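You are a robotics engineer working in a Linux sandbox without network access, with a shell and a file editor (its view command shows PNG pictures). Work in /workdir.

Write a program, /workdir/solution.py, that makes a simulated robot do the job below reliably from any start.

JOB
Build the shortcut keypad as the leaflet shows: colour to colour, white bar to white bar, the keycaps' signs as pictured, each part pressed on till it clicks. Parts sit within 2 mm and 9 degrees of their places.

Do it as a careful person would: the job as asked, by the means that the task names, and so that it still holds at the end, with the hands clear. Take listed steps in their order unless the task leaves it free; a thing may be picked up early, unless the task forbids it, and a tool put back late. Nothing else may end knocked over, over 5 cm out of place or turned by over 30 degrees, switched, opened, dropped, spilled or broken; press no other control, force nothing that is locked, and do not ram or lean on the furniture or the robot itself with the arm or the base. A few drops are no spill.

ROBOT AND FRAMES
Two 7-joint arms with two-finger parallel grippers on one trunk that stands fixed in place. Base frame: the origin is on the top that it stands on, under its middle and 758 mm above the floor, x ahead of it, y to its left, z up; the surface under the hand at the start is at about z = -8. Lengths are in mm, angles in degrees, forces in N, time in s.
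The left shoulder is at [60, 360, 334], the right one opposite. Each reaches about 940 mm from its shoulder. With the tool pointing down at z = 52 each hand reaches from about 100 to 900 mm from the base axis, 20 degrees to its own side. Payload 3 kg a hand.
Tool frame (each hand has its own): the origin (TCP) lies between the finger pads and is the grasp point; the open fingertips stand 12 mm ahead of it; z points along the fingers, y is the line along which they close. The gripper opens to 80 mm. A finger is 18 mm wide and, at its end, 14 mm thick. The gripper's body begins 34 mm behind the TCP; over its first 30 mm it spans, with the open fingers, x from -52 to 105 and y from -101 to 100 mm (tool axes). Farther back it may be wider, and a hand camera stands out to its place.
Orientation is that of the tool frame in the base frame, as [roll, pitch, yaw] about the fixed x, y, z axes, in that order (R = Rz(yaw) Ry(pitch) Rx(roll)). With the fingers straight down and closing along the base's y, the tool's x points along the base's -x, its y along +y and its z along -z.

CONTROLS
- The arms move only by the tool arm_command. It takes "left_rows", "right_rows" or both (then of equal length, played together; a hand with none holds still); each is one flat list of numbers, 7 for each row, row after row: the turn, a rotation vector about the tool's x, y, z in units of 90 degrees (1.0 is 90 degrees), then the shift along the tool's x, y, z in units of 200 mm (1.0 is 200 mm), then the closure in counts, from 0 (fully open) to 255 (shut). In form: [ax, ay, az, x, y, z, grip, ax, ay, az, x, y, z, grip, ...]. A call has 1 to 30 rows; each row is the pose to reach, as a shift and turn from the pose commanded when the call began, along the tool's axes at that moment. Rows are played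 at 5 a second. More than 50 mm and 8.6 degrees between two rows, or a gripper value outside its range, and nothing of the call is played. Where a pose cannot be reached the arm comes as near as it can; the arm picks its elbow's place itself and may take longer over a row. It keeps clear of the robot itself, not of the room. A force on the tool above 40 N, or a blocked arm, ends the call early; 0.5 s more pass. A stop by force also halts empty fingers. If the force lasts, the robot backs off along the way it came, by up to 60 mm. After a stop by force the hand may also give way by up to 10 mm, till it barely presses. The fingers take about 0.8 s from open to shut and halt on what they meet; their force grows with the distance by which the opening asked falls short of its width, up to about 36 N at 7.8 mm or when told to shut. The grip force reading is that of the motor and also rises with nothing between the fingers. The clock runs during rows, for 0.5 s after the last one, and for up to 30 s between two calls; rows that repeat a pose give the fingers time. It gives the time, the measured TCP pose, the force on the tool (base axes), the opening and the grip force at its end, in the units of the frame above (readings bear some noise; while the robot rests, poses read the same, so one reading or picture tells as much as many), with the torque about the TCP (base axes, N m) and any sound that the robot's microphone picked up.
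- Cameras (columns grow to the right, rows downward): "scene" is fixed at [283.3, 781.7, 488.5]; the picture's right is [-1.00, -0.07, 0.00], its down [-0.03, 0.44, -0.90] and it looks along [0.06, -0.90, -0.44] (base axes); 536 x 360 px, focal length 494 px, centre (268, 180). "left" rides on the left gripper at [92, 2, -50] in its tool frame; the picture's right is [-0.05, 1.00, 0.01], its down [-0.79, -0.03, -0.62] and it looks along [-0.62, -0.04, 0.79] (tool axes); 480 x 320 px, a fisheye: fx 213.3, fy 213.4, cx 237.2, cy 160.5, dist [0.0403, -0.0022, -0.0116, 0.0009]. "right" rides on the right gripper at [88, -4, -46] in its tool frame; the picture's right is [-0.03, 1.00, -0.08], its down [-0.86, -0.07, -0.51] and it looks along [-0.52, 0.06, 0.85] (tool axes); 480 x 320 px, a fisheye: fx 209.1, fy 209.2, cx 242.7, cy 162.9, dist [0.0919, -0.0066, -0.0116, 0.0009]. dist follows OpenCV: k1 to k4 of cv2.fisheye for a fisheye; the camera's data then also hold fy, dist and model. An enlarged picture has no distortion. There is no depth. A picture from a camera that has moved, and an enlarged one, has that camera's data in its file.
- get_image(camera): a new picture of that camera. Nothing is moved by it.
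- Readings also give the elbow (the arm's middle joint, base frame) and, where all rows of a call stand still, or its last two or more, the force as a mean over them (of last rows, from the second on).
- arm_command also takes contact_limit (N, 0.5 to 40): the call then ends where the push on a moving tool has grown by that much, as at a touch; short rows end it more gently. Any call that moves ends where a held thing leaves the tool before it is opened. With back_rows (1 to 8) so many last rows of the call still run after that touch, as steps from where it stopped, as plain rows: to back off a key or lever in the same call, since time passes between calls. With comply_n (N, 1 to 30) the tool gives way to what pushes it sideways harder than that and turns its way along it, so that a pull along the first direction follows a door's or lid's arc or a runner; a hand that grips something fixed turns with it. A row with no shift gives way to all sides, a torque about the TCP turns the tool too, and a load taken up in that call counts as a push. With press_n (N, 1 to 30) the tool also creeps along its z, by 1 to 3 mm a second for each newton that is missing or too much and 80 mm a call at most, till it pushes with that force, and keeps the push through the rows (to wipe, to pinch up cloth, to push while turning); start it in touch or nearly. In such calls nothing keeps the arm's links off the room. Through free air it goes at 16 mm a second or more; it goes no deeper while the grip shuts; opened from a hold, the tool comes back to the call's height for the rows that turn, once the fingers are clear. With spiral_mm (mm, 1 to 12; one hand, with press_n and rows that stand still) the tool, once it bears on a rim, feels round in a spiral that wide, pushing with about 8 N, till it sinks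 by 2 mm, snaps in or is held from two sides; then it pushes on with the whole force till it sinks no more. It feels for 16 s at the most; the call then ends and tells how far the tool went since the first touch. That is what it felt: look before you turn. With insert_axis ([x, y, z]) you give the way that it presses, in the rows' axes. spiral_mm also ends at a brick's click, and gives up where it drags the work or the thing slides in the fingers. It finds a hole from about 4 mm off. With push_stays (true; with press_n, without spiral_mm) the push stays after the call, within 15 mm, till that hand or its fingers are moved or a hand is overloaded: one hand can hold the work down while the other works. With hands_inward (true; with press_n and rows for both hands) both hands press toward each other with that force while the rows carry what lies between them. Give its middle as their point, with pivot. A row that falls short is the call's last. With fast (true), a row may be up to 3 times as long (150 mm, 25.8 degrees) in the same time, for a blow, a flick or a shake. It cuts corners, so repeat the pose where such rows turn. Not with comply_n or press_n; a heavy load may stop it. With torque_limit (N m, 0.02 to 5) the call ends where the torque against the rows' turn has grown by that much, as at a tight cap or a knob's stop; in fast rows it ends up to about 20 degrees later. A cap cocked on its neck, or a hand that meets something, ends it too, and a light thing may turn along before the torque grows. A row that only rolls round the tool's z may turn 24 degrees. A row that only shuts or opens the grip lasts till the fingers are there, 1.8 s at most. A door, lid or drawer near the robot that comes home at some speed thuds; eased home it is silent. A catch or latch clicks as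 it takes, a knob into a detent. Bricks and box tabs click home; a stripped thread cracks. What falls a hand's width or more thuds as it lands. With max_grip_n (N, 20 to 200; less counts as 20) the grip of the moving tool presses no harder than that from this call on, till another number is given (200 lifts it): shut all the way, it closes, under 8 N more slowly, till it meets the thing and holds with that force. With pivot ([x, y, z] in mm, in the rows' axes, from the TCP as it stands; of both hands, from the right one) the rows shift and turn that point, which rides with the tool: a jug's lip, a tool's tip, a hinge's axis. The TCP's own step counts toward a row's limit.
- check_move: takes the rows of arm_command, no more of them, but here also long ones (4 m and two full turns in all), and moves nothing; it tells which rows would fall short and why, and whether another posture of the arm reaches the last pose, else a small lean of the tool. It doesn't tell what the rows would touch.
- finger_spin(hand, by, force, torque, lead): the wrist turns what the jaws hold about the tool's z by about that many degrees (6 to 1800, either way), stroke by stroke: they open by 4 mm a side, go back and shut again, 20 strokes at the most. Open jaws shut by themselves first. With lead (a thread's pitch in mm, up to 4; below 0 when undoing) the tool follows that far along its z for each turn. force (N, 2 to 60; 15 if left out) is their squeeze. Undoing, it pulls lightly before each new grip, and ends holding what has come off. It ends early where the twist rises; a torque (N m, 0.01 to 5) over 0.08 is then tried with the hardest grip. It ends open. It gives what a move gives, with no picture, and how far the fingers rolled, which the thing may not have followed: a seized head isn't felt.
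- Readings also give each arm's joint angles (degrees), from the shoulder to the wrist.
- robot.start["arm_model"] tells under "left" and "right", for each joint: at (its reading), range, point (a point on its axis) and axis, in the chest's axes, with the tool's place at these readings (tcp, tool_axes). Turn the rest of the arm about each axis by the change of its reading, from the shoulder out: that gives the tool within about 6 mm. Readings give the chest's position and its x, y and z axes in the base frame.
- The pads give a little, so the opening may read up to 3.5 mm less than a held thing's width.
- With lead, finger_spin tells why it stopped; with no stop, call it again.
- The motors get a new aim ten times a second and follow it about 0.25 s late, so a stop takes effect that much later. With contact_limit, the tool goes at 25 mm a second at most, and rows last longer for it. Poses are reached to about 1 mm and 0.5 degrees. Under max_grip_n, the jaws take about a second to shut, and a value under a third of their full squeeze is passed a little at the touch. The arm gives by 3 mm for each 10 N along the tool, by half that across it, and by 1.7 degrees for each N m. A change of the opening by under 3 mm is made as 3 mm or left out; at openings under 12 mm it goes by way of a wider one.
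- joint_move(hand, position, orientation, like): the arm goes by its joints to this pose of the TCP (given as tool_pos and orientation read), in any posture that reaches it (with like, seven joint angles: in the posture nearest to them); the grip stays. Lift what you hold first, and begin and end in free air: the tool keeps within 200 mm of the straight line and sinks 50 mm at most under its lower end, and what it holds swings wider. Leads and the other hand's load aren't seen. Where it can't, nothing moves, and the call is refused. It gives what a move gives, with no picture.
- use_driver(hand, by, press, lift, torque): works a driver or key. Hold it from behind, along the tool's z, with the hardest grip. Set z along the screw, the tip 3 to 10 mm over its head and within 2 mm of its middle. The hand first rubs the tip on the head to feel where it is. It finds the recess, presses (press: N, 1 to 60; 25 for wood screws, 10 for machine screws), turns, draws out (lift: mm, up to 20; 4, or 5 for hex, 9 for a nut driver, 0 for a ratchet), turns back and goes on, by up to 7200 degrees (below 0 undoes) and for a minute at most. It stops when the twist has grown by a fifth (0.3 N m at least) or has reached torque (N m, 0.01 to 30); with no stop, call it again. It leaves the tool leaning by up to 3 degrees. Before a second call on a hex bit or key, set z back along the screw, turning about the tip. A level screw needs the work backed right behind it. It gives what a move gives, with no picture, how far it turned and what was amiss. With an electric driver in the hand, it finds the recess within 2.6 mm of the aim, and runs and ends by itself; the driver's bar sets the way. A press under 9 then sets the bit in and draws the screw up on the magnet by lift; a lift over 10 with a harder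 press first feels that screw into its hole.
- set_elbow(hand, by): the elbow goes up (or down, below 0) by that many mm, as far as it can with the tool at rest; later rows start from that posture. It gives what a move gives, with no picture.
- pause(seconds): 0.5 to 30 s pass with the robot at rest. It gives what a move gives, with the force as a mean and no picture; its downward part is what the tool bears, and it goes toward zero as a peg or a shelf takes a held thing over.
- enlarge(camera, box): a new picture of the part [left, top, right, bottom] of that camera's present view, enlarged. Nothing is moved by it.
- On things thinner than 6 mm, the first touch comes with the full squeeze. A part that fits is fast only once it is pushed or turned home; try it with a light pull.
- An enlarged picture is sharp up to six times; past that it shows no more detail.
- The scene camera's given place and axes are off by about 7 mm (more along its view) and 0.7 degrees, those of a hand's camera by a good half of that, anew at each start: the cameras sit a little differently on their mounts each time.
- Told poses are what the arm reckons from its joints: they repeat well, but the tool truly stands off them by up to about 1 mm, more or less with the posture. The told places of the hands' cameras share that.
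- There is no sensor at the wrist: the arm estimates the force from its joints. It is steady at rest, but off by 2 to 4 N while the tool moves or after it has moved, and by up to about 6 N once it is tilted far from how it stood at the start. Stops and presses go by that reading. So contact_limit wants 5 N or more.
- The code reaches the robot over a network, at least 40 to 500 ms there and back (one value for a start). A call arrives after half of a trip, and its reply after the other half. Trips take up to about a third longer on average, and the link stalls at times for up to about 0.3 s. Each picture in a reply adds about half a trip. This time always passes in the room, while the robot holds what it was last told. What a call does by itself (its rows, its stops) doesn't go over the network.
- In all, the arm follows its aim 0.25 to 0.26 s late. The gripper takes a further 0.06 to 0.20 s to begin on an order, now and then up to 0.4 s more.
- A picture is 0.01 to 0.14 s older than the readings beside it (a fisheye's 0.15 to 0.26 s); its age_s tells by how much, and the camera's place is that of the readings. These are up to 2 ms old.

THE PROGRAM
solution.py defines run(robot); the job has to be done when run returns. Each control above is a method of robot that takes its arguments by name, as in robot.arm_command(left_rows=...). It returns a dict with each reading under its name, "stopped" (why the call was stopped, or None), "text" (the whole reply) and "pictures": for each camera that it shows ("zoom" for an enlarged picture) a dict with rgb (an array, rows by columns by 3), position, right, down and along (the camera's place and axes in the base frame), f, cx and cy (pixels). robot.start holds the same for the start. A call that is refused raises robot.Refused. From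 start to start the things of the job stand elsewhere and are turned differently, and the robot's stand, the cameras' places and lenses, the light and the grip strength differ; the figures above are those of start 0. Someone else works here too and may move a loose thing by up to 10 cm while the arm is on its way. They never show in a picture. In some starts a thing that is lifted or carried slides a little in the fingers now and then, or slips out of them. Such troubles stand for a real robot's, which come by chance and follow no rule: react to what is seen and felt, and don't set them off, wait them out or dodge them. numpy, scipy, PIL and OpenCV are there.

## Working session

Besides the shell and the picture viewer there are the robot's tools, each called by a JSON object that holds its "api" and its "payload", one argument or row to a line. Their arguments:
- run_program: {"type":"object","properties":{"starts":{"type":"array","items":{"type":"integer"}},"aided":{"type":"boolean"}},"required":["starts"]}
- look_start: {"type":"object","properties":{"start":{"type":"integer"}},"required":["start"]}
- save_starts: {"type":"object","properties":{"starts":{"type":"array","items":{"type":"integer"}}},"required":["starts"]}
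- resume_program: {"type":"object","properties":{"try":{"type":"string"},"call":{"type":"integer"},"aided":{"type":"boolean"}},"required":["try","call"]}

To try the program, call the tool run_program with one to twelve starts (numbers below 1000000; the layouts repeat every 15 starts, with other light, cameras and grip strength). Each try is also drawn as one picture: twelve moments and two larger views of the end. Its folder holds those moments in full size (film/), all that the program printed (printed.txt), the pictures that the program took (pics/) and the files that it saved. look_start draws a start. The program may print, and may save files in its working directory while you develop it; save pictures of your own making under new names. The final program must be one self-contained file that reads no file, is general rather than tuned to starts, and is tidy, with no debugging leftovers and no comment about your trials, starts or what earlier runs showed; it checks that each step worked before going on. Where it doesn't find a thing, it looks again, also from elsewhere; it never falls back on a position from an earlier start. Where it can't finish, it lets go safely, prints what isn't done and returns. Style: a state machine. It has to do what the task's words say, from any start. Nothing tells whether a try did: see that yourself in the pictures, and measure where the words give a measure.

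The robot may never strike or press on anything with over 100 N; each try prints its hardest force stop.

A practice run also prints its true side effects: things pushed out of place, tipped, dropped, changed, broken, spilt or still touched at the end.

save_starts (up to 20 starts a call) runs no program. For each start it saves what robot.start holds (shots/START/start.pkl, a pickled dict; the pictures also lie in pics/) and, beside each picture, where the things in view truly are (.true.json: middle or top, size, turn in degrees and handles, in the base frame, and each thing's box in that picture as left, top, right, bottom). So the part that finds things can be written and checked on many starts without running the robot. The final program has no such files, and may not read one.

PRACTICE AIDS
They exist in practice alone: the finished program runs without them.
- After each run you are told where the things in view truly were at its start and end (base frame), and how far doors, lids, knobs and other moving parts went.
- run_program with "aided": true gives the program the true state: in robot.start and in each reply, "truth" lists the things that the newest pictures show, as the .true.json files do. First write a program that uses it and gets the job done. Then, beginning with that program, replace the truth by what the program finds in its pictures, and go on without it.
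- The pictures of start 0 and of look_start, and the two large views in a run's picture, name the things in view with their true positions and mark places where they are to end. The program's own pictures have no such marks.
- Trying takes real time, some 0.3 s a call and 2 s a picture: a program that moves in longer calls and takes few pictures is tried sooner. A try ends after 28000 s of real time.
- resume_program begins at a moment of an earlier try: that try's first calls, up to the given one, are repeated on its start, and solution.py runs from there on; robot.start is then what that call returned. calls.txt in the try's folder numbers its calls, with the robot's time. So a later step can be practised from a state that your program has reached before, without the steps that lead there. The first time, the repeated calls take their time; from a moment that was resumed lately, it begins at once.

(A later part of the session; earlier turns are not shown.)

View /workdir/v/a.png

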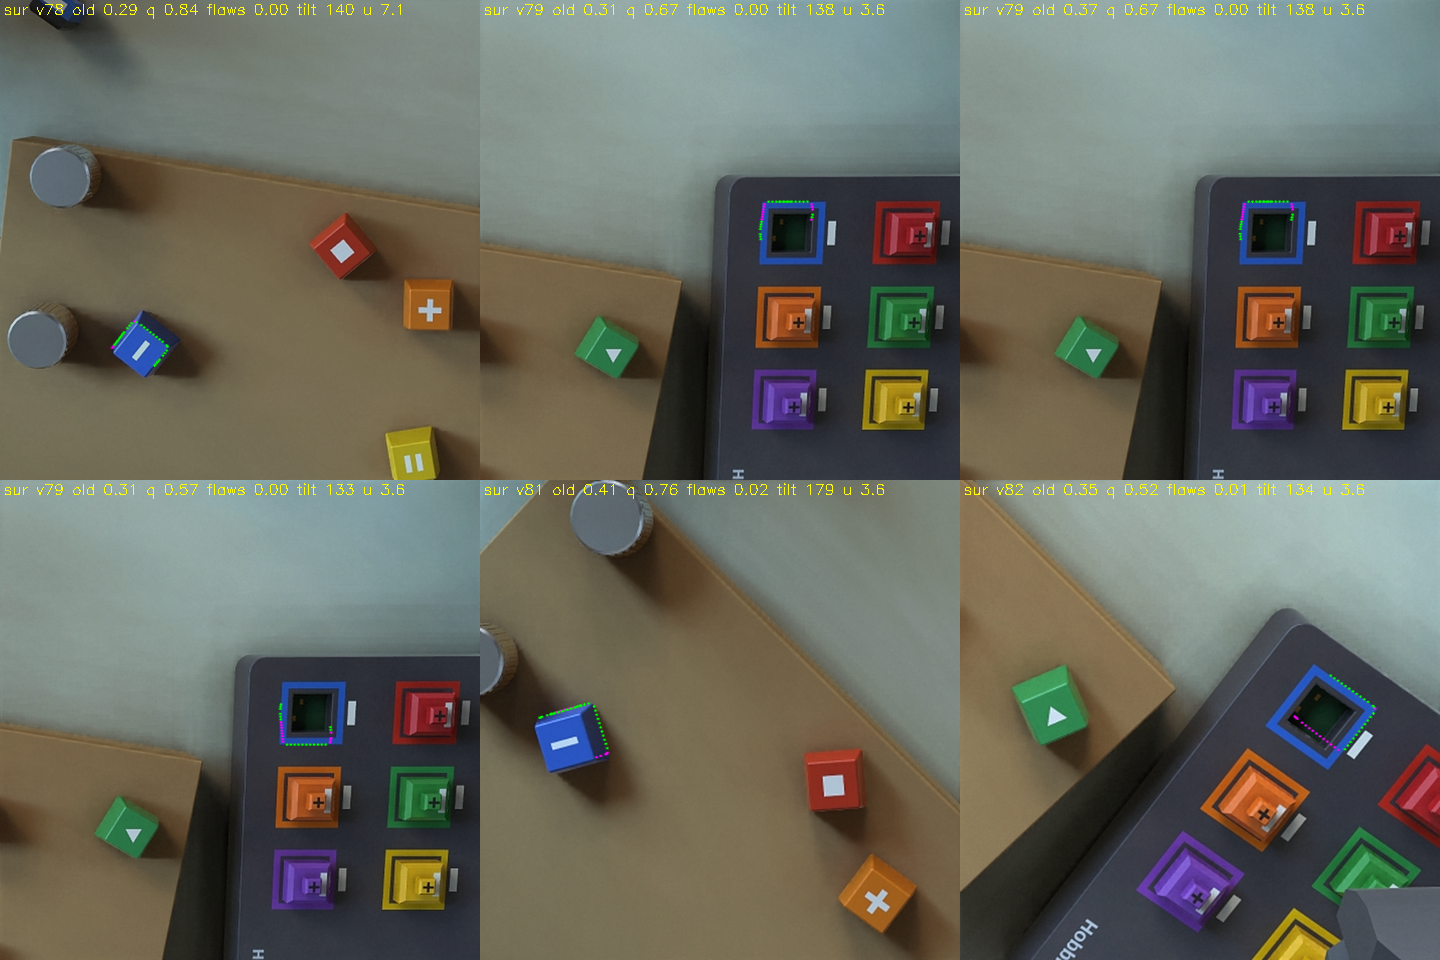

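```bash
cd /workdir && wc -l src/* && cat src/a_geom.py src/b_shape.py src/c_kit.py
```

```text
   84 src/a_geom.py
   84 src/b_shape.py
  116 src/c_kit.py
  223 src/d_fit.py
  110 src/e_spot.py
  257 src/f_arm.py
  224 src/g_bench.py
  238 src/h_plan.py
  502 src/i_job.py
 1838 total
import itertools
from collections import namedtuple
from contextlib import suppress

import cv2
import numpy as np
from numpy.lib.stride_tricks import sliding_window_view
from scipy.ndimage import gaussian_filter1d
from scipy.optimize import least_squares, linear_sum_assignment
from scipy.spatial import ConvexHull, cKDTree
from scipy.spatial.transform import Rotation


# ---------------------------------------------------------------- geometry

inv = np.linalg.inv
norm = np.linalg.norm


def unit(v):
    v = np.asarray(v, float)
    return v / np.maximum(np.linalg.norm(v, axis=-1, keepdims=True), 1e-9)


def wrap(angle, period=360.0):
    return (angle + period / 2) % period - period / 2


def frame(shift=(0, 0, 0), turn=(0, 0, 0)):
    """A 4 x 4 pose from a shift (mm) and a rotation vector (degrees)."""
    pose = np.eye(4)
    pose[:3, :3] = cv2.Rodrigues(np.radians(np.asarray(turn, float)))[0]
    pose[:3, 3] = shift
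    return pose


def upright(position, yaw):
    return frame(position, (0, 0, yaw))


def scaled(size):
    return np.diag([size, size, size, 1.0])


def apply(pose, points):
    return np.asarray(points, float) @ pose[:3, :3].T + pose[:3, 3]


def turn_of(pose):
    return Rotation.from_matrix(pose[:3, :3]).as_rotvec(degrees=True)


def yaw_of(pose):
    return np.degrees(np.arctan2(pose[1, 0] - pose[0, 1], pose[0, 0] + pose[1, 1]))


def tilt_of(pose):
    return np.degrees(np.arccos(np.clip(pose[2, 2], -1, 1)))


def bearing(v):
    return np.degrees(np.arctan2(v[1], v[0]))


def raised(pose, by):
    return frame((0, 0, by)) @ pose


def at_height(pose, z):
    return raised(pose, z - pose[2, 3])


def spun(pose, yaw):
    return pose @ upright((0, 0, 0), yaw)


def alike(first, second, distance, angle):
    step = inv(first) @ second
    return norm(step[:3, 3]) <= distance and np.trace(step[:3, :3]) >= 1 + 2 * np.cos(np.radians(angle))


def around(point, radius):
    return point + radius * np.vstack([np.eye(3), -np.eye(3)])


# ---------------------------------------------------------------- edge models

PAINT = {"red": (190, 52, 48), "green": (55, 160, 75), "yellow": (210, 170, 42),
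         "blue": (45, 90, 200), "orange": (215, 103, 47), "purple": (118, 68, 180),
         "white": (235, 235, 235), "dark": (68, 68, 70), "black": (30, 30, 32)}
CHROMA = unit([[2, -1, -1], [0, 1, -1]]).T.astype(np.float32)


def chroma_of(colour):
    return 0.8 * np.log(np.add(PAINT[colour], 20.0)) @ CHROMA


def contrasts(inside, outside="dark"):
    """Directions, in log colour, of the step into a paint from another: in plain light and under glare."""
    step = np.log(np.add(PAINT[inside], 20.0) / np.add(PAINT[outside], 20.0))
    hue = step - step.mean()
    return unit([step if inside in ("white", "black") else hue, hue if norm(hue) > 0.1 else step])


def oblong(width, depth, z, x=0.0, y=0.0):
    return np.array([[x + a * width / 2, y + b * depth / 2, z]
                     for a, b in ((-1, -1), (1, -1), (1, 1), (-1, 1))])


def disc(radius, z, x=0.0, y=0.0, sides=32):
    a = np.arange(sides) * 2 * np.pi / sides
    return np.c_[x + radius * np.cos(a), y + radius * np.sin(a), np.full(sides, z)]


def rim(corners):
    return np.vstack(np.linspace(corners, np.roll(corners, 1, 0), 40))


def cross(span, stroke, z):
    arm = np.array([[stroke, -stroke, 0], [span, -stroke, 0], [span, stroke, 0]]) / 2
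    return np.vstack([apply(upright((0, 0, z), a), arm) for a in (0, 90, 180, 270)])


class Shape:
    """Points along a thing's edges, and the convex solids that can hide edges."""

    def __init__(self, spacing):
        self.spacing = spacing
        self.tints = [None]
        self.solids = []
        self.corners = np.zeros((0, 3))
        self.table = np.zeros((0, 18))

    def edge(self, a, b, inward, faces, tint, rounding=0.0, crease=True):
        if tint not in self.tints:
            self.tints.append(tint)
        a, b = np.asarray(a, float), np.asarray(b, float)
        count = max(1, int(norm(b - a) / self.spacing))
        rest = np.r_[unit(b - a), unit(inward), faces[0], faces[1], self.tints.index(tint), rounding, crease]
        rows = [np.r_[a + (b - a) * (k + 1) / (count + 1), rest] for k in range(count)]
        self.table = np.vstack([self.table, rows])

    def mark(self, corners, tint=None):
        """A flat marking; its corners run anticlockwise as seen from outside."""
        following = np.roll(corners, -1, axis=0)
        face = unit(np.cross(corners, following).sum(0))
        for a, b in zip(corners, following):
            self.edge(a, b, np.cross(face, b - a), (face, face), tint)

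    def solid(self, rings, tint=None, rounding=0.0, creases=False, edges=True):
        """A convex body through level rings of corners, lowest first."""
        corners = np.vstack(rings)
        self.corners = np.vstack([self.corners, corners])
        walls = np.unique(ConvexHull(corners).equations.round(5), axis=0)
        self.solids.append(walls)
        if not edges:
            return
        middle, n = corners.mean(0), len(rings[0])
        faces = [unit(np.cross(np.roll(low, -1, axis=0) - low, high - low)) for low, high in zip(rings, rings[1:])]
        faces = [np.tile([0, 0, -1.0], (n, 1))] + faces + [np.tile([0, 0, 1.0], (n, 1))]
        for k, ring in enumerate(rings):
            for i in range(n):
                a, b = ring[i], ring[(i + 1) % n]
                self.edge(a, b, middle - a, (faces[k][i], faces[k + 1][i]), tint, rounding, creases)
                if k:
                    self.edge(rings[k - 1][i], a, middle - a, (faces[k][i - 1], faces[k][i]),
                              tint, rounding, creases and n == 4)



# ---------------------------------------------------------------- the kit
# Sizes are nominal (mm); the kit's true size is measured. The case's frame lies in its printed marks, on the
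# green socket, with x toward the knobs. A part's frame lies in its foot and is parallel to it once the part sits.

SOCKETS = {"yellow": (31.0, 0.0), "green": (0.0, 0.0), "red": (-31.0, 0.0),
           "purple": (31.0, -40.68), "orange": (0.0, -40.68), "blue": (-31.0, -40.68)}
SLOT = (0.0, 39.6)
SHAFTS = ((72.66, 25.18), (72.66, -31.01))
FLOORS = (3.6, -0.3, -20.3, 10.1)  # the parts' board, the case's top, the desk, a seated switch's top
TIPPED = 8
MARKS = oblong(92, 114, 0, 0, 1)
CASE_TOP = oblong(144.9, 119.6, -0.3, 21.4, -4.09)
CASE_RIM = np.vstack([rim(CASE_TOP), *(disc(3, 12, *xy, 8) for xy in SHAFTS)])


def case_shape():
    shape = Shape(3.1)
    for colour, (x, y) in SOCKETS.items():
        shape.mark(oblong(22.75, 22.75, 0, x, y), (colour, "dark"))
        shape.mark(oblong(17.93, 17.93, 0, x, y), ("dark", colour))
        shape.mark(oblong(8.8, 2.8, 0, x, y + 14.05), ("white", "dark"))
    shape.mark(oblong(15.6, 2.8, 0, 0, 52.79), ("white", "dark"))
    shape.solid([CASE_TOP - (0, 0, 20), CASE_TOP], edges=False)
    for x, y in SHAFTS:
        shape.solid([disc(3.2, z, x, y, 8) for z in (-0.3, 12.56)], edges=False)
    return shape


def switch_shape(colour):
    shape = Shape(1.37)
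    shape.solid([oblong(15.19, 15.19, 4.7), oblong(15.19, 15.19, 9.71), oblong(11.95, 11.95, 11.29)], (colour,))
    shape.solid([oblong(5.88, 5.88, 11.29), oblong(5.88, 5.88, 14.26), oblong(4.44, 4.44, 14.94)], creases=True)
    shape.solid([oblong(13.59, 13.59, z) for z in (0, 4.7)], edges=False)
    shape.mark(oblong(11.95, 11.95, 11.29))
    shape.mark(cross(3.81, 0.91, 15.1), ("black", colour))
    shape.mark(oblong(8.76, 2.4, 11.45, 0, 4.64), ("white", colour))
    shape.mark(apply(frame((0, 7.7, 7.42), (-90, 0, 0)), oblong(8.9, 3.55, 0)), ("white", colour))
    return shape


def cap_shape(colour):
    shape, z = Shape(1.27), 11.11
    shape.solid([oblong(15.36, 15.36, 0.44), oblong(12.47, 12.47, 10.02)], (colour,), 1.0)
    signs = {"red": [oblong(5.89, 5.89, z)], "green": [np.array([[-2.17, -2.99, z], [2.81, 0, z], [-2.17, 2.99, z]])],
             "yellow": [oblong(2.07, 6.34, z, x) for x in (-1.93, 1.93)], "blue": [oblong(7.82, 2.0, z)],
             "orange": [cross(7.85, 2.04, z)], "purple": [disc(3.22, z, sides=20)]}
    for sign in signs[colour]:
        shape.mark(sign, ("white", colour))
    return shape


def knob_shape():
    shape = Shape(1.5)
    shape.solid([disc(10.2, 0), disc(10.2, 14.71), disc(9.37, 15.52)], creases=True)
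    return shape


def display_shape():
    shape = Shape(1.63)
    shape.solid([oblong(39.47, 18.33, z) for z in (6.77, 13.93)], None, 0.5, True)
    shape.solid([oblong(23.0, 5.6, z) for z in (0, 6.3)], edges=False)
    shape.mark(oblong(15.52, 2.77, 14.8, 0, 6.98), ("white", "dark"))
    shape.mark(oblong(34.92, 12.21, 14.8, 0, -1.73))
    return shape


def finger_shape(gap):
    shape = Shape(1.0)
    for side in (-1, 1):
        pad = [oblong(20, 15, z, 0, side * (gap / 2 + 7)) for z in (12.5, -6)]
        shape.solid(pad, edges=False)
        shape.solid([pad[1], oblong(26, 24, -36, 0, side * (gap / 2 + 30))], edges=False)
    return shape


class Thing:
    """Something with an edge model; pose is where it was last seen, found whether that still holds."""

    def __init__(self, name, shape):
        self.name, self.shape = name, shape
        self.extent = np.ptp(shape.corners, axis=0)
        self.middle = shape.corners.min(0) + self.extent / 2
        self.pose = None
        self.found = False


class Part(Thing):
    """seat: its foot's place in the case's frame; period: the turn after which it looks the same;
    hold: the fingertips' height over its foot; tip: how far past its middle a leaning pad's lower corner lies;
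    travel: how far it goes in from the first possible touch; entry: how far, once it is surely past the rim."""

    def __init__(self, kind, colour, shape, seat, period, hold, tip, travel):
        super().__init__(f"{colour} {kind}" if colour else kind, shape)
        self.kind, self.colour = kind, colour
        self.seat, self.period, self.hold, self.tip = np.array(seat), period, hold, tip
        self.travel, self.entry = travel, 0.88 * travel - 0.8
        self.round = period < 90
        self.seated = False
        self.expected = None
        self.lying = [upright((0, 0, 0), yaw) @ spun(frame(turn=(tilt, 0, 0)), roll) for tilt in (45, 93, 135, 180)
                      for roll in range(0, period if tilt < 180 else 1, 90) for yaw in range(0, 360, 12)]

    @property
    def tipped(self):
        return tilt_of(self.pose) > TIPPED


def leaflet_steps():
    """The parts in the leaflet's order: display, switches and keycaps row by row, knobs."""
    periods = {"green": 360, "yellow": 180, "blue": 180}
    return ([Part("display", None, display_shape(), (*SLOT, -6.1), 360, 7.6, 7.5, 5.8)]
            + [Part("switch", c, switch_shape(c), (*xy, -4.9), 360, 6.4, 5, 4.6) for c, xy in SOCKETS.items()]
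            + [Part("keycap", c, cap_shape(c), (*xy, 6.8), periods.get(c, 90), 1.2, 0.8, 3.5) for c, xy in SOCKETS.items()]
            + [Part("knob", None, knob_shape(), (*xy, 2.45), 30, 7.0, 8.8, 10.3) for xy in SHAFTS])
```

```bash
cd /workdir && cat src/d_fit.py src/e_spot.py
```

```text
# ---------------------------------------------------------------- pictures and model fitting

GLARE = 200  # next to anything this bright, an edge counts whatever its colours


def camera_pose(picture):
    left, _, right = np.linalg.svd(np.array([picture["right"], picture["down"], picture["along"]], float).T)
    pose = frame(picture["position"])
    pose[:3, :3] = left @ right
    return pose


class Mount:
    """Where a hand's camera sits on the tool: as told, and as calibrated."""

    def __init__(self, told):
        self.told = told
        self.true = told.copy()
        self.calibrated = False


class View:
    """An enlarged, and so undistorted, picture of a hand's camera."""

    def __init__(self, picture, mount, gap):
        self.rgb = np.ascontiguousarray(picture["rgb"], np.uint8)
        self.f = picture["f"]
        self.centre = np.array([picture["cx"], picture["cy"]]) - 0.5
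        self.size = np.array(self.rgb.shape[1::-1])
        self.mount, self.gap = mount, gap
        self.tool = camera_pose(picture) @ inv(mount.told)
        self.log = np.log(self.rgb.astype(np.float32) + np.float32(6 + 0.15 * self.rgb.mean()))

    @property
    def camera(self):
        return self.tool @ self.mount.true

    def pixels(self, local):
        return local[..., :2] / np.maximum(local[..., 2:], 1.0) * self.f + self.centre

    def project(self, points):
        return self.pixels(apply(inv(self.camera), points))

    def on_level(self, pixels, z):
        """Where the rays through these pixels meet the height z."""
        flat = (np.asarray(pixels, float) - self.centre) / self.f
        camera = self.camera
        rays = np.concatenate([flat, np.ones_like(flat[..., :1])], -1) @ camera[:3, :3].T
        return camera[:3, 3] + rays * (z - camera[2, 3]) / np.minimum(rays[..., 2:], -1e-3)

    def sample(self, image, pixels):
        columns, rows = np.clip(np.rint(pixels), 0, self.size - 1).astype(int).T
        return image[rows, columns]

    def shows(self, pixels, margin=3):
        return ((pixels > margin) & (pixels < self.size - 1 - margin)).all(-1)


def hidden(points, eye, solids):
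    """Which points lie behind one of the convex solids, seen from the eye."""
    behind = np.zeros(len(points), bool)
    for walls in solids:
        start = points @ walls[:, :3].T + walls[:, 3] + 0.1
        rise = walls[:, :3] @ eye + walls[:, 3] + 0.1 - start
        meets = -start / np.where(abs(rise) < 1e-9, 1e-9, rise)
        behind |= np.where(rise < 0, meets, 0).max(1, initial=0) < np.where(rise >= 0, meets, 1).min(1, initial=1)
    return behind


class Outline:
    """The edge points of a shape that a view shows; poses are in the camera's frame."""

    def __init__(self, view, shape, pose, blockers=()):
        table, eye = shape.table, inv(pose)[:3, 3]
        sight = unit(eye - table[:, :3])
        first, second = (table[:, 9:12] * sight).sum(1) > 0.03, (table[:, 12:15] * sight).sum(1) > 0.03
        keep = (first != second) | (first & (table[:, 17] > 0))
        keep[keep] = ~hidden(table[keep, :3], eye, shape.solids)
        facing = keep.sum()
        for other, other_pose in blockers:
            back = inv(other_pose)
            keep[keep] = ~hidden(apply(back @ pose, table[keep, :3]), back[:3, 3], other.solids)
        keep[keep] = view.shows(view.pixels(apply(pose, table[keep, :3])))
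        table, sight, outer = table[keep], sight[keep], (first != second)[keep]
        across = unit(np.cross(table[:, 3:6], sight))
        across *= np.sign((across * table[:, 6:9]).sum(1))[:, None]
        bulge = np.where(outer[:, None], -across, unit(table[:, 9:12] + table[:, 12:15]))
        self.view = view
        self.in_sight = keep.sum() / max(facing, 1)
        self.points = table[:, :3] + bulge * table[:, 16:17]
        self.tint = table[:, 15].astype(int)
        self.tints = shape.tints
        self.pixels = self.at(pose)
        along = unit(view.pixels(apply(pose, self.points + 0.1 * table[:, 3:6])) - self.pixels)
        normals = along[:, ::-1] * (1, -1)
        inward = view.pixels(apply(pose, self.points + 0.1 * across)) - self.pixels
        self.normals = normals * np.sign((normals * inward).sum(1))[:, None]
        depth = apply(pose, self.points)[:, 2].mean() if len(table) else pose[2, 3]
        self.px_per_mm = view.f / max(depth, 20.0)

    def at(self, pose):
        return self.view.pixels(apply(pose, self.points))

    def snap(self, reach):
        """Looks across each edge, up to reach pixels, for the picture's own edge."""
        if not len(self.points):
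            self.targets, self.found = self.pixels, np.zeros(0, bool)
            return
        steps = np.arange(-np.ceil(reach) - 4, np.ceil(reach) + 4.1, 0.5)
        along = self.normals[:, ::-1] * (1, -1)
        profile = 0
        for side in np.linspace(-1, 1, 7) * np.clip(0.4 * self.px_per_mm, 1, 4):
            grid = ((self.pixels + side * along)[:, None] + steps[:, None] * self.normals[:, None]).astype(np.float32)
            profile = profile + cv2.remap(self.view.log, grid, None, cv2.INTER_LINEAR, borderMode=cv2.BORDER_REPLICATE)
        slope = gaussian_filter1d(profile, 2.0, axis=1, order=1) * (2 / 7)
        wanted = np.array([contrasts(*t).T if t else np.zeros((3, 2)) for t in self.tints])[self.tint]
        steep = norm(slope, axis=2)
        tinted = (self.tint > 0) & (self.view.sample(self.view.rgb, self.pixels + steps[0] * self.normals).min(1) < GLARE)
        strength = np.sqrt(steep * np.where(tinted[:, None], (slope @ wanted).max(2).clip(0), steep))
        middle, inner = strength[:, 1:-1], steps[1:-1]
        peaks = (middle >= strength[:, :-2]) & (middle >= strength[:, 2:]) & (abs(inner) <= reach)
        merit = peaks * middle ** 0.7 * np.exp(-0.7 * (inner / reach) ** 2)
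        k, rows = merit.argmax(1) + 1, np.arange(len(merit))
        before, top, after = strength[rows, k - 1], strength[rows, k], strength[rows, k + 1]
        offset = steps[k] + 0.25 * np.clip((before - after) / np.minimum(before - 2 * top + after, -1e-9), -1, 1)
        self.targets = self.pixels + offset[:, None] * self.normals
        self.found = peaks[rows, k - 1] & (top > 0.025)

    def errors(self, pose):
        return ((self.at(pose) - self.targets) * self.normals).sum(1)[self.found]

    def agreement(self, pose):
        """The share of the edge points that lie on an edge of the picture; small marks weigh more."""
        close = abs(self.errors(pose)) < max(0.8, 0.2 * self.px_per_mm)
        weights = np.maximum(np.bincount(self.tint), 10.0)[self.tint] ** -0.7
        return weights[self.found][close].sum() / max(weights.sum(), 2)

    def chroma(self, colour):
        """The colour that the picture has just inside the edges of this paint."""
        painted = np.array([tint is not None and tint[0] == colour for tint in self.tints])[self.tint]
        inside = (self.pixels + 1.2 * self.px_per_mm * self.normals)[painted]
        return np.median(self.view.sample(self.view.log, inside) @ CHROMA, axis=0) if len(inside) else np.zeros(2)


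def refine(terms, poses_of, start, spread, reaches=(1.0, 0.6, 0.4, 0.4), centre=None):
    """Moves the parameters till the shapes' edges lie on the pictures' edges.

    terms: (view, shape, blockers); poses_of(parameters) gives each term's pose in its camera's frame;
    spread: how far each parameter is expected to lie from centre (zero if left out).
    Gives the parameters and each term's agreement.
    """
    x, spread = np.array(start, float), np.asarray(spread, float)
    centre = np.zeros(len(x)) if centre is None else centre
    for reach in reaches:
        outlines = [Outline(view, shape, pose, blockers) for (view, shape, blockers), pose in zip(terms, poses_of(x))]
        noise, tolerance = [], []
        for outline in outlines:
            pixels = max(reach * outline.px_per_mm, 1.5 + reach)
            outline.snap(pixels)
            noise += [max(0.7, 0.12 * outline.px_per_mm)] * outline.found.sum()
            tolerance += [pixels / 4] * outline.found.sum()

        def errors(at):
            return np.concatenate([outline.errors(pose) for outline, pose in zip(outlines, poses_of(at))])

        now = errors(x)
        slopes = np.array([(errors(x + 1e-3 * step) - now) / 1e-3 for step in np.eye(len(x))]).T
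        change = np.zeros(len(x))
        for _ in range(6):
            weight = 1 / (1 + ((now + slopes @ change) / tolerance) ** 2) ** 2 / np.square(noise)
            change = -np.linalg.solve(slopes.T * weight @ slopes + np.diag(spread ** -2),
                                      slopes.T @ (weight * now) + (x - centre) / spread ** 2)
        x += change
    return x, [outline.agreement(pose) for outline, pose in zip(outlines, poses_of(x))]


def edge_maps(image, tints):
    """For each tint and each of 16 directions, how much of an edge each pixel has (0 to 1)."""
    image = cv2.GaussianBlur(image, (0, 0), 0.7)
    gx, gy = cv2.Sobel(image, cv2.CV_32F, 1, 0, scale=0.125), cv2.Sobel(image, cv2.CV_32F, 0, 1, scale=0.125)
    maps = np.zeros((len(tints), 16) + image.shape[:2], np.float32)
    for i, tint in enumerate(tints):
        wanted = contrasts(*tint)[0].astype(np.float32) if tint else None
        dx, dy = (gx @ wanted, gy @ wanted) if tint else (gx, gy)
        slopes = [dx * float(np.cos(k * np.pi / 8)) + dy * float(np.sin(k * np.pi / 8)) for k in range(8)]
        slopes = slopes + [-s for s in slopes] if tint else [norm(s, axis=2) for s in slopes] * 2
        for k in range(16):
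            excess = np.maximum(slopes[k] - abs(slopes[(k + 4) % 16]), 0)
            maps[i, k] = excess / (excess + 0.08)
    return maps


def search(view, shape, guesses, reach, grain, blockers=()):
    """Slides each guessed pose (camera frame) over the picture, up to reach mm in steps of grain mm.

    Gives (score, index of the guess, shift in pixels), best first.
    """
    outlines = [Outline(view, shape, guess, blockers) for guess in guesses]
    seen = [outline for outline in outlines if len(outline.points) >= 8]
    if not seen:
        return []
    shrink = max(1.0, grain * seen[0].px_per_mm)
    half = int(np.ceil(reach * seen[0].px_per_mm / shrink))
    every = np.vstack([outline.pixels for outline in seen])
    corner = every.min(0) - (half + 2) * shrink
    extent = np.ceil((every.max(0) - corner) / shrink).astype(int) + half + 3
    warp = np.array([[shrink, 0, corner[0]], [0, shrink, corner[1]]])
    image = cv2.warpAffine(cv2.GaussianBlur(view.log, (0, 0), 0.4 * shrink), warp, (int(extent[0]), int(extent[1])),
                           flags=cv2.INTER_LINEAR | cv2.WARP_INVERSE_MAP, borderMode=cv2.BORDER_REPLICATE)
    windows = sliding_window_view(edge_maps(image, shape.tints), (2 * half + 1,) * 2, axis=(2, 3))
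    results = []
    for index, outline in enumerate(outlines):
        if len(outline.points) < 8:
            continue
        some = np.unique(np.linspace(0, len(outline.points) - 1, 160).astype(int))
        cell = np.rint((outline.pixels[some] - corner) / shrink).astype(int) - half
        way = np.rint(bearing(outline.normals[some].T) / 22.5).astype(int) % 16
        votes = windows[outline.tint[some], way, cell[:, 1], cell[:, 0]].mean(0)
        row, column = np.unravel_index(votes.argmax(), votes.shape)
        results.append((float(votes[row, column]), index, (np.array([column, row]) - half) * shrink))
    return sorted(results, key=lambda result: -result[0])



# ---------------------------------------------------------------- spotting things from far

def blurred(image, sigma):
    return cv2.GaussianBlur(image, (0, 0), sigma)


class TopView:
    """A view redrawn as seen from straight above, true to size at the height z."""

    GRAIN = 2.0

    def __init__(self, view, z):
        middle = view.on_level(view.size / 2, z)[:2]
        corners = view.on_level(view.size * oblong(1, 1, 0, 0.5, 0.5)[:, :2], z)[:, :2].clip(middle - 350, middle + 350)
        x, y = np.meshgrid(*(np.arange(low, high, self.GRAIN) for low, high in zip(corners.min(0), corners.max(0))))
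        self.places = np.dstack([x, y, np.full_like(x, z)])
        pixels = view.project(self.places).astype(np.float32)
        smooth = blurred(view.log, 0.4 * self.GRAIN * view.f / (view.camera[2, 3] - z))
        self.log = cv2.remap(smooth, pixels, None, cv2.INTER_LINEAR, borderMode=cv2.BORDER_REPLICATE)
        self.chroma = self.log @ CHROMA - np.median(view.log @ CHROMA, axis=(0, 1)).clip(-0.12, 0.08)
        self.valid = view.shows(pixels)

    def moved(self, image, offset):
        """At each place, what the image holds this far (mm) from it."""
        warp = np.c_[np.eye(2), -np.rint(offset[:2] / self.GRAIN)]
        return cv2.warpAffine(image, warp, image.shape[1::-1], flags=cv2.INTER_NEAREST, borderMode=cv2.BORDER_REPLICATE)

    def peaks(self, score, least):
        score = (score * self.valid).astype(np.float32)
        return list(zip(*np.nonzero((score >= cv2.dilate(score, np.ones((15, 15)))) & (score > least))))

    def ring(self, radius):
        """At each place, how much of an edge runs round it at this radius."""
        edges = edge_maps(self.log, [None])[0]
        return np.mean([self.moved(edge, offset) for edge, offset in zip(edges, disc(radius, 0, sides=16))], 0)

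    def cases(self):
        """(score, pose) wherever the six colours lie as on the case."""
        wanted = np.array([unit(chroma_of(colour)) for colour in SOCKETS])
        wanted = ((wanted - wanted.mean(0)) / norm(wanted - wanted.mean(0))).astype(np.float32)
        chroma, yaws, scores = blurred(self.chroma, 6 / self.GRAIN), range(0, 360, 5), []
        for yaw in yaws:
            seen = np.array([self.moved(chroma, apply(upright((0, 0, 0), yaw), (*xy, 0))) for xy in SOCKETS.values()])
            seen -= seen.mean(0)
            scores.append(np.einsum("kijc,kc->ij", seen, wanted) / np.sqrt(np.einsum("kijc,kijc->ij", seen, seen) + 0.02))
        best, which = np.max(scores, 0), np.argmax(scores, 0)
        return [(best[at], upright(self.places[at], yaws[which[at]])) for at in self.peaks(best, 0.55)]

    def parts(self, part):
        """(score, pose) wherever a patch of the part's colour and size stands out."""
        chroma = blurred(self.chroma, 3 / self.GRAIN)
        log = blurred(self.log - 0.85 * self.log.mean(2, keepdims=True), 2.5 / self.GRAIN)
        if part.colour:
            paint = chroma_of(part.colour)
            likeness = np.exp(-(chroma @ (unit(paint)[::-1] * (1, -1)) / 0.17) ** 2)
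            likeness *= np.clip(chroma @ paint / (0.8 * paint @ paint), 0, 1) ** 2
        else:
            likeness = np.exp(-(norm(chroma - (-0.03, -0.06), axis=2) / 0.3) ** 2)
        steps = [norm(self.moved(log, offset) - log, axis=2) for offset in disc(part.extent[0] / 2 + 6, 0, sides=12)]
        apart = np.sort(steps, axis=0)[:8].mean(0)
        apart /= apart + 0.25
        score = likeness * ((apart + self.ring(part.extent[0] / 2) - self.ring(4)) / 2 if part.round else apart)
        return [(score[at], frame(self.places[at])) for at in self.peaks(score, 0.08)]


def densest(spots, near):
    """The middle of the strongest cluster of (score, pose); those far from the point near count less."""
    places = np.array([near] + [pose[:3, 3] for _, pose in spots])
    weights = np.array([0.01] + [score for score, _ in spots]) / (1 + (norm(places - near, axis=1) / 350) ** 4)
    middle = places[((norm(places[:, None] - places, axis=2) < 110) @ weights ** 2).argmax()]
    for _ in range(2):
        middle = np.average(places, 0, weights * (norm(places - middle, axis=1) < 125))
    return middle


def stereo_points(views):
    """Points on the edges of whatever stands about, by matching views from different places."""
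    greys, masks = [], []
    for view in views:
        grey = blurred(view.log.mean(2), 0.8)
        greys.append(grey - blurred(grey, 3))
        mask = np.ones(grey.shape, np.uint8)
        corners = view.pixels(apply(inv(view.mount.true), finger_shape(view.gap).corners))
        for finger in np.split(corners.clip(-5000, 5000).astype(np.int32), 2):
            cv2.fillConvexPoly(mask, cv2.convexHull(finger), 0)
        masks.append(cv2.erode(mask, np.ones((15, 15))))
    clouds = []
    for view, grey, mask in zip(views, greys, masks):
        texture, eye = blurred(grey ** 2, 2.5), view.camera[2, 3]
        heights = eye - 1 / np.linspace(1 / (eye + 50), 1 / (0.35 * eye), 200)
        square, costs = view.size / 2 + oblong(100, 100, 0)[:, :2], []
        for z in heights:
            misfits = []
            for other, other_grey, other_mask in zip(views, greys, masks):
                if other is not view:
                    warp = cv2.getPerspectiveTransform(np.float32(other.project(view.on_level(square, z))), np.float32(square))
                    seen = cv2.warpPerspective(np.where(other_mask, other_grey, 3), warp, grey.shape[::-1], borderValue=3)
                    misfits.append(np.minimum(blurred((seen - grey) ** 2, 2.5) / (texture + 1e-6), 1))
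            costs.append(np.uint8(255 * (np.sum(misfits, 0) - np.max(misfits, 0)) / (len(misfits) - 1)))
        rows, columns = np.nonzero((mask > 0) & (texture > 0.007 ** 2))
        costs = np.array([cost[rows, columns] for cost in costs]).T
        best = costs.argmin(1)
        rival = np.where(abs(np.arange(len(heights)) - best[:, None]) > 4, costs, 255).min(1)
        sure = (costs.min(1) < 64) & (costs.min(1) < 0.4 * rival)
        clouds.append(view.on_level(np.c_[columns, rows][sure], heights[best[sure], None]))
    points = np.vstack(clouds)
    witnesses = sum(cKDTree(cloud).query(points)[0] < 4 for cloud in clouds if len(cloud))
    return np.unique(np.rint(points[witnesses >= 2] / 3), axis=0) * 3
```

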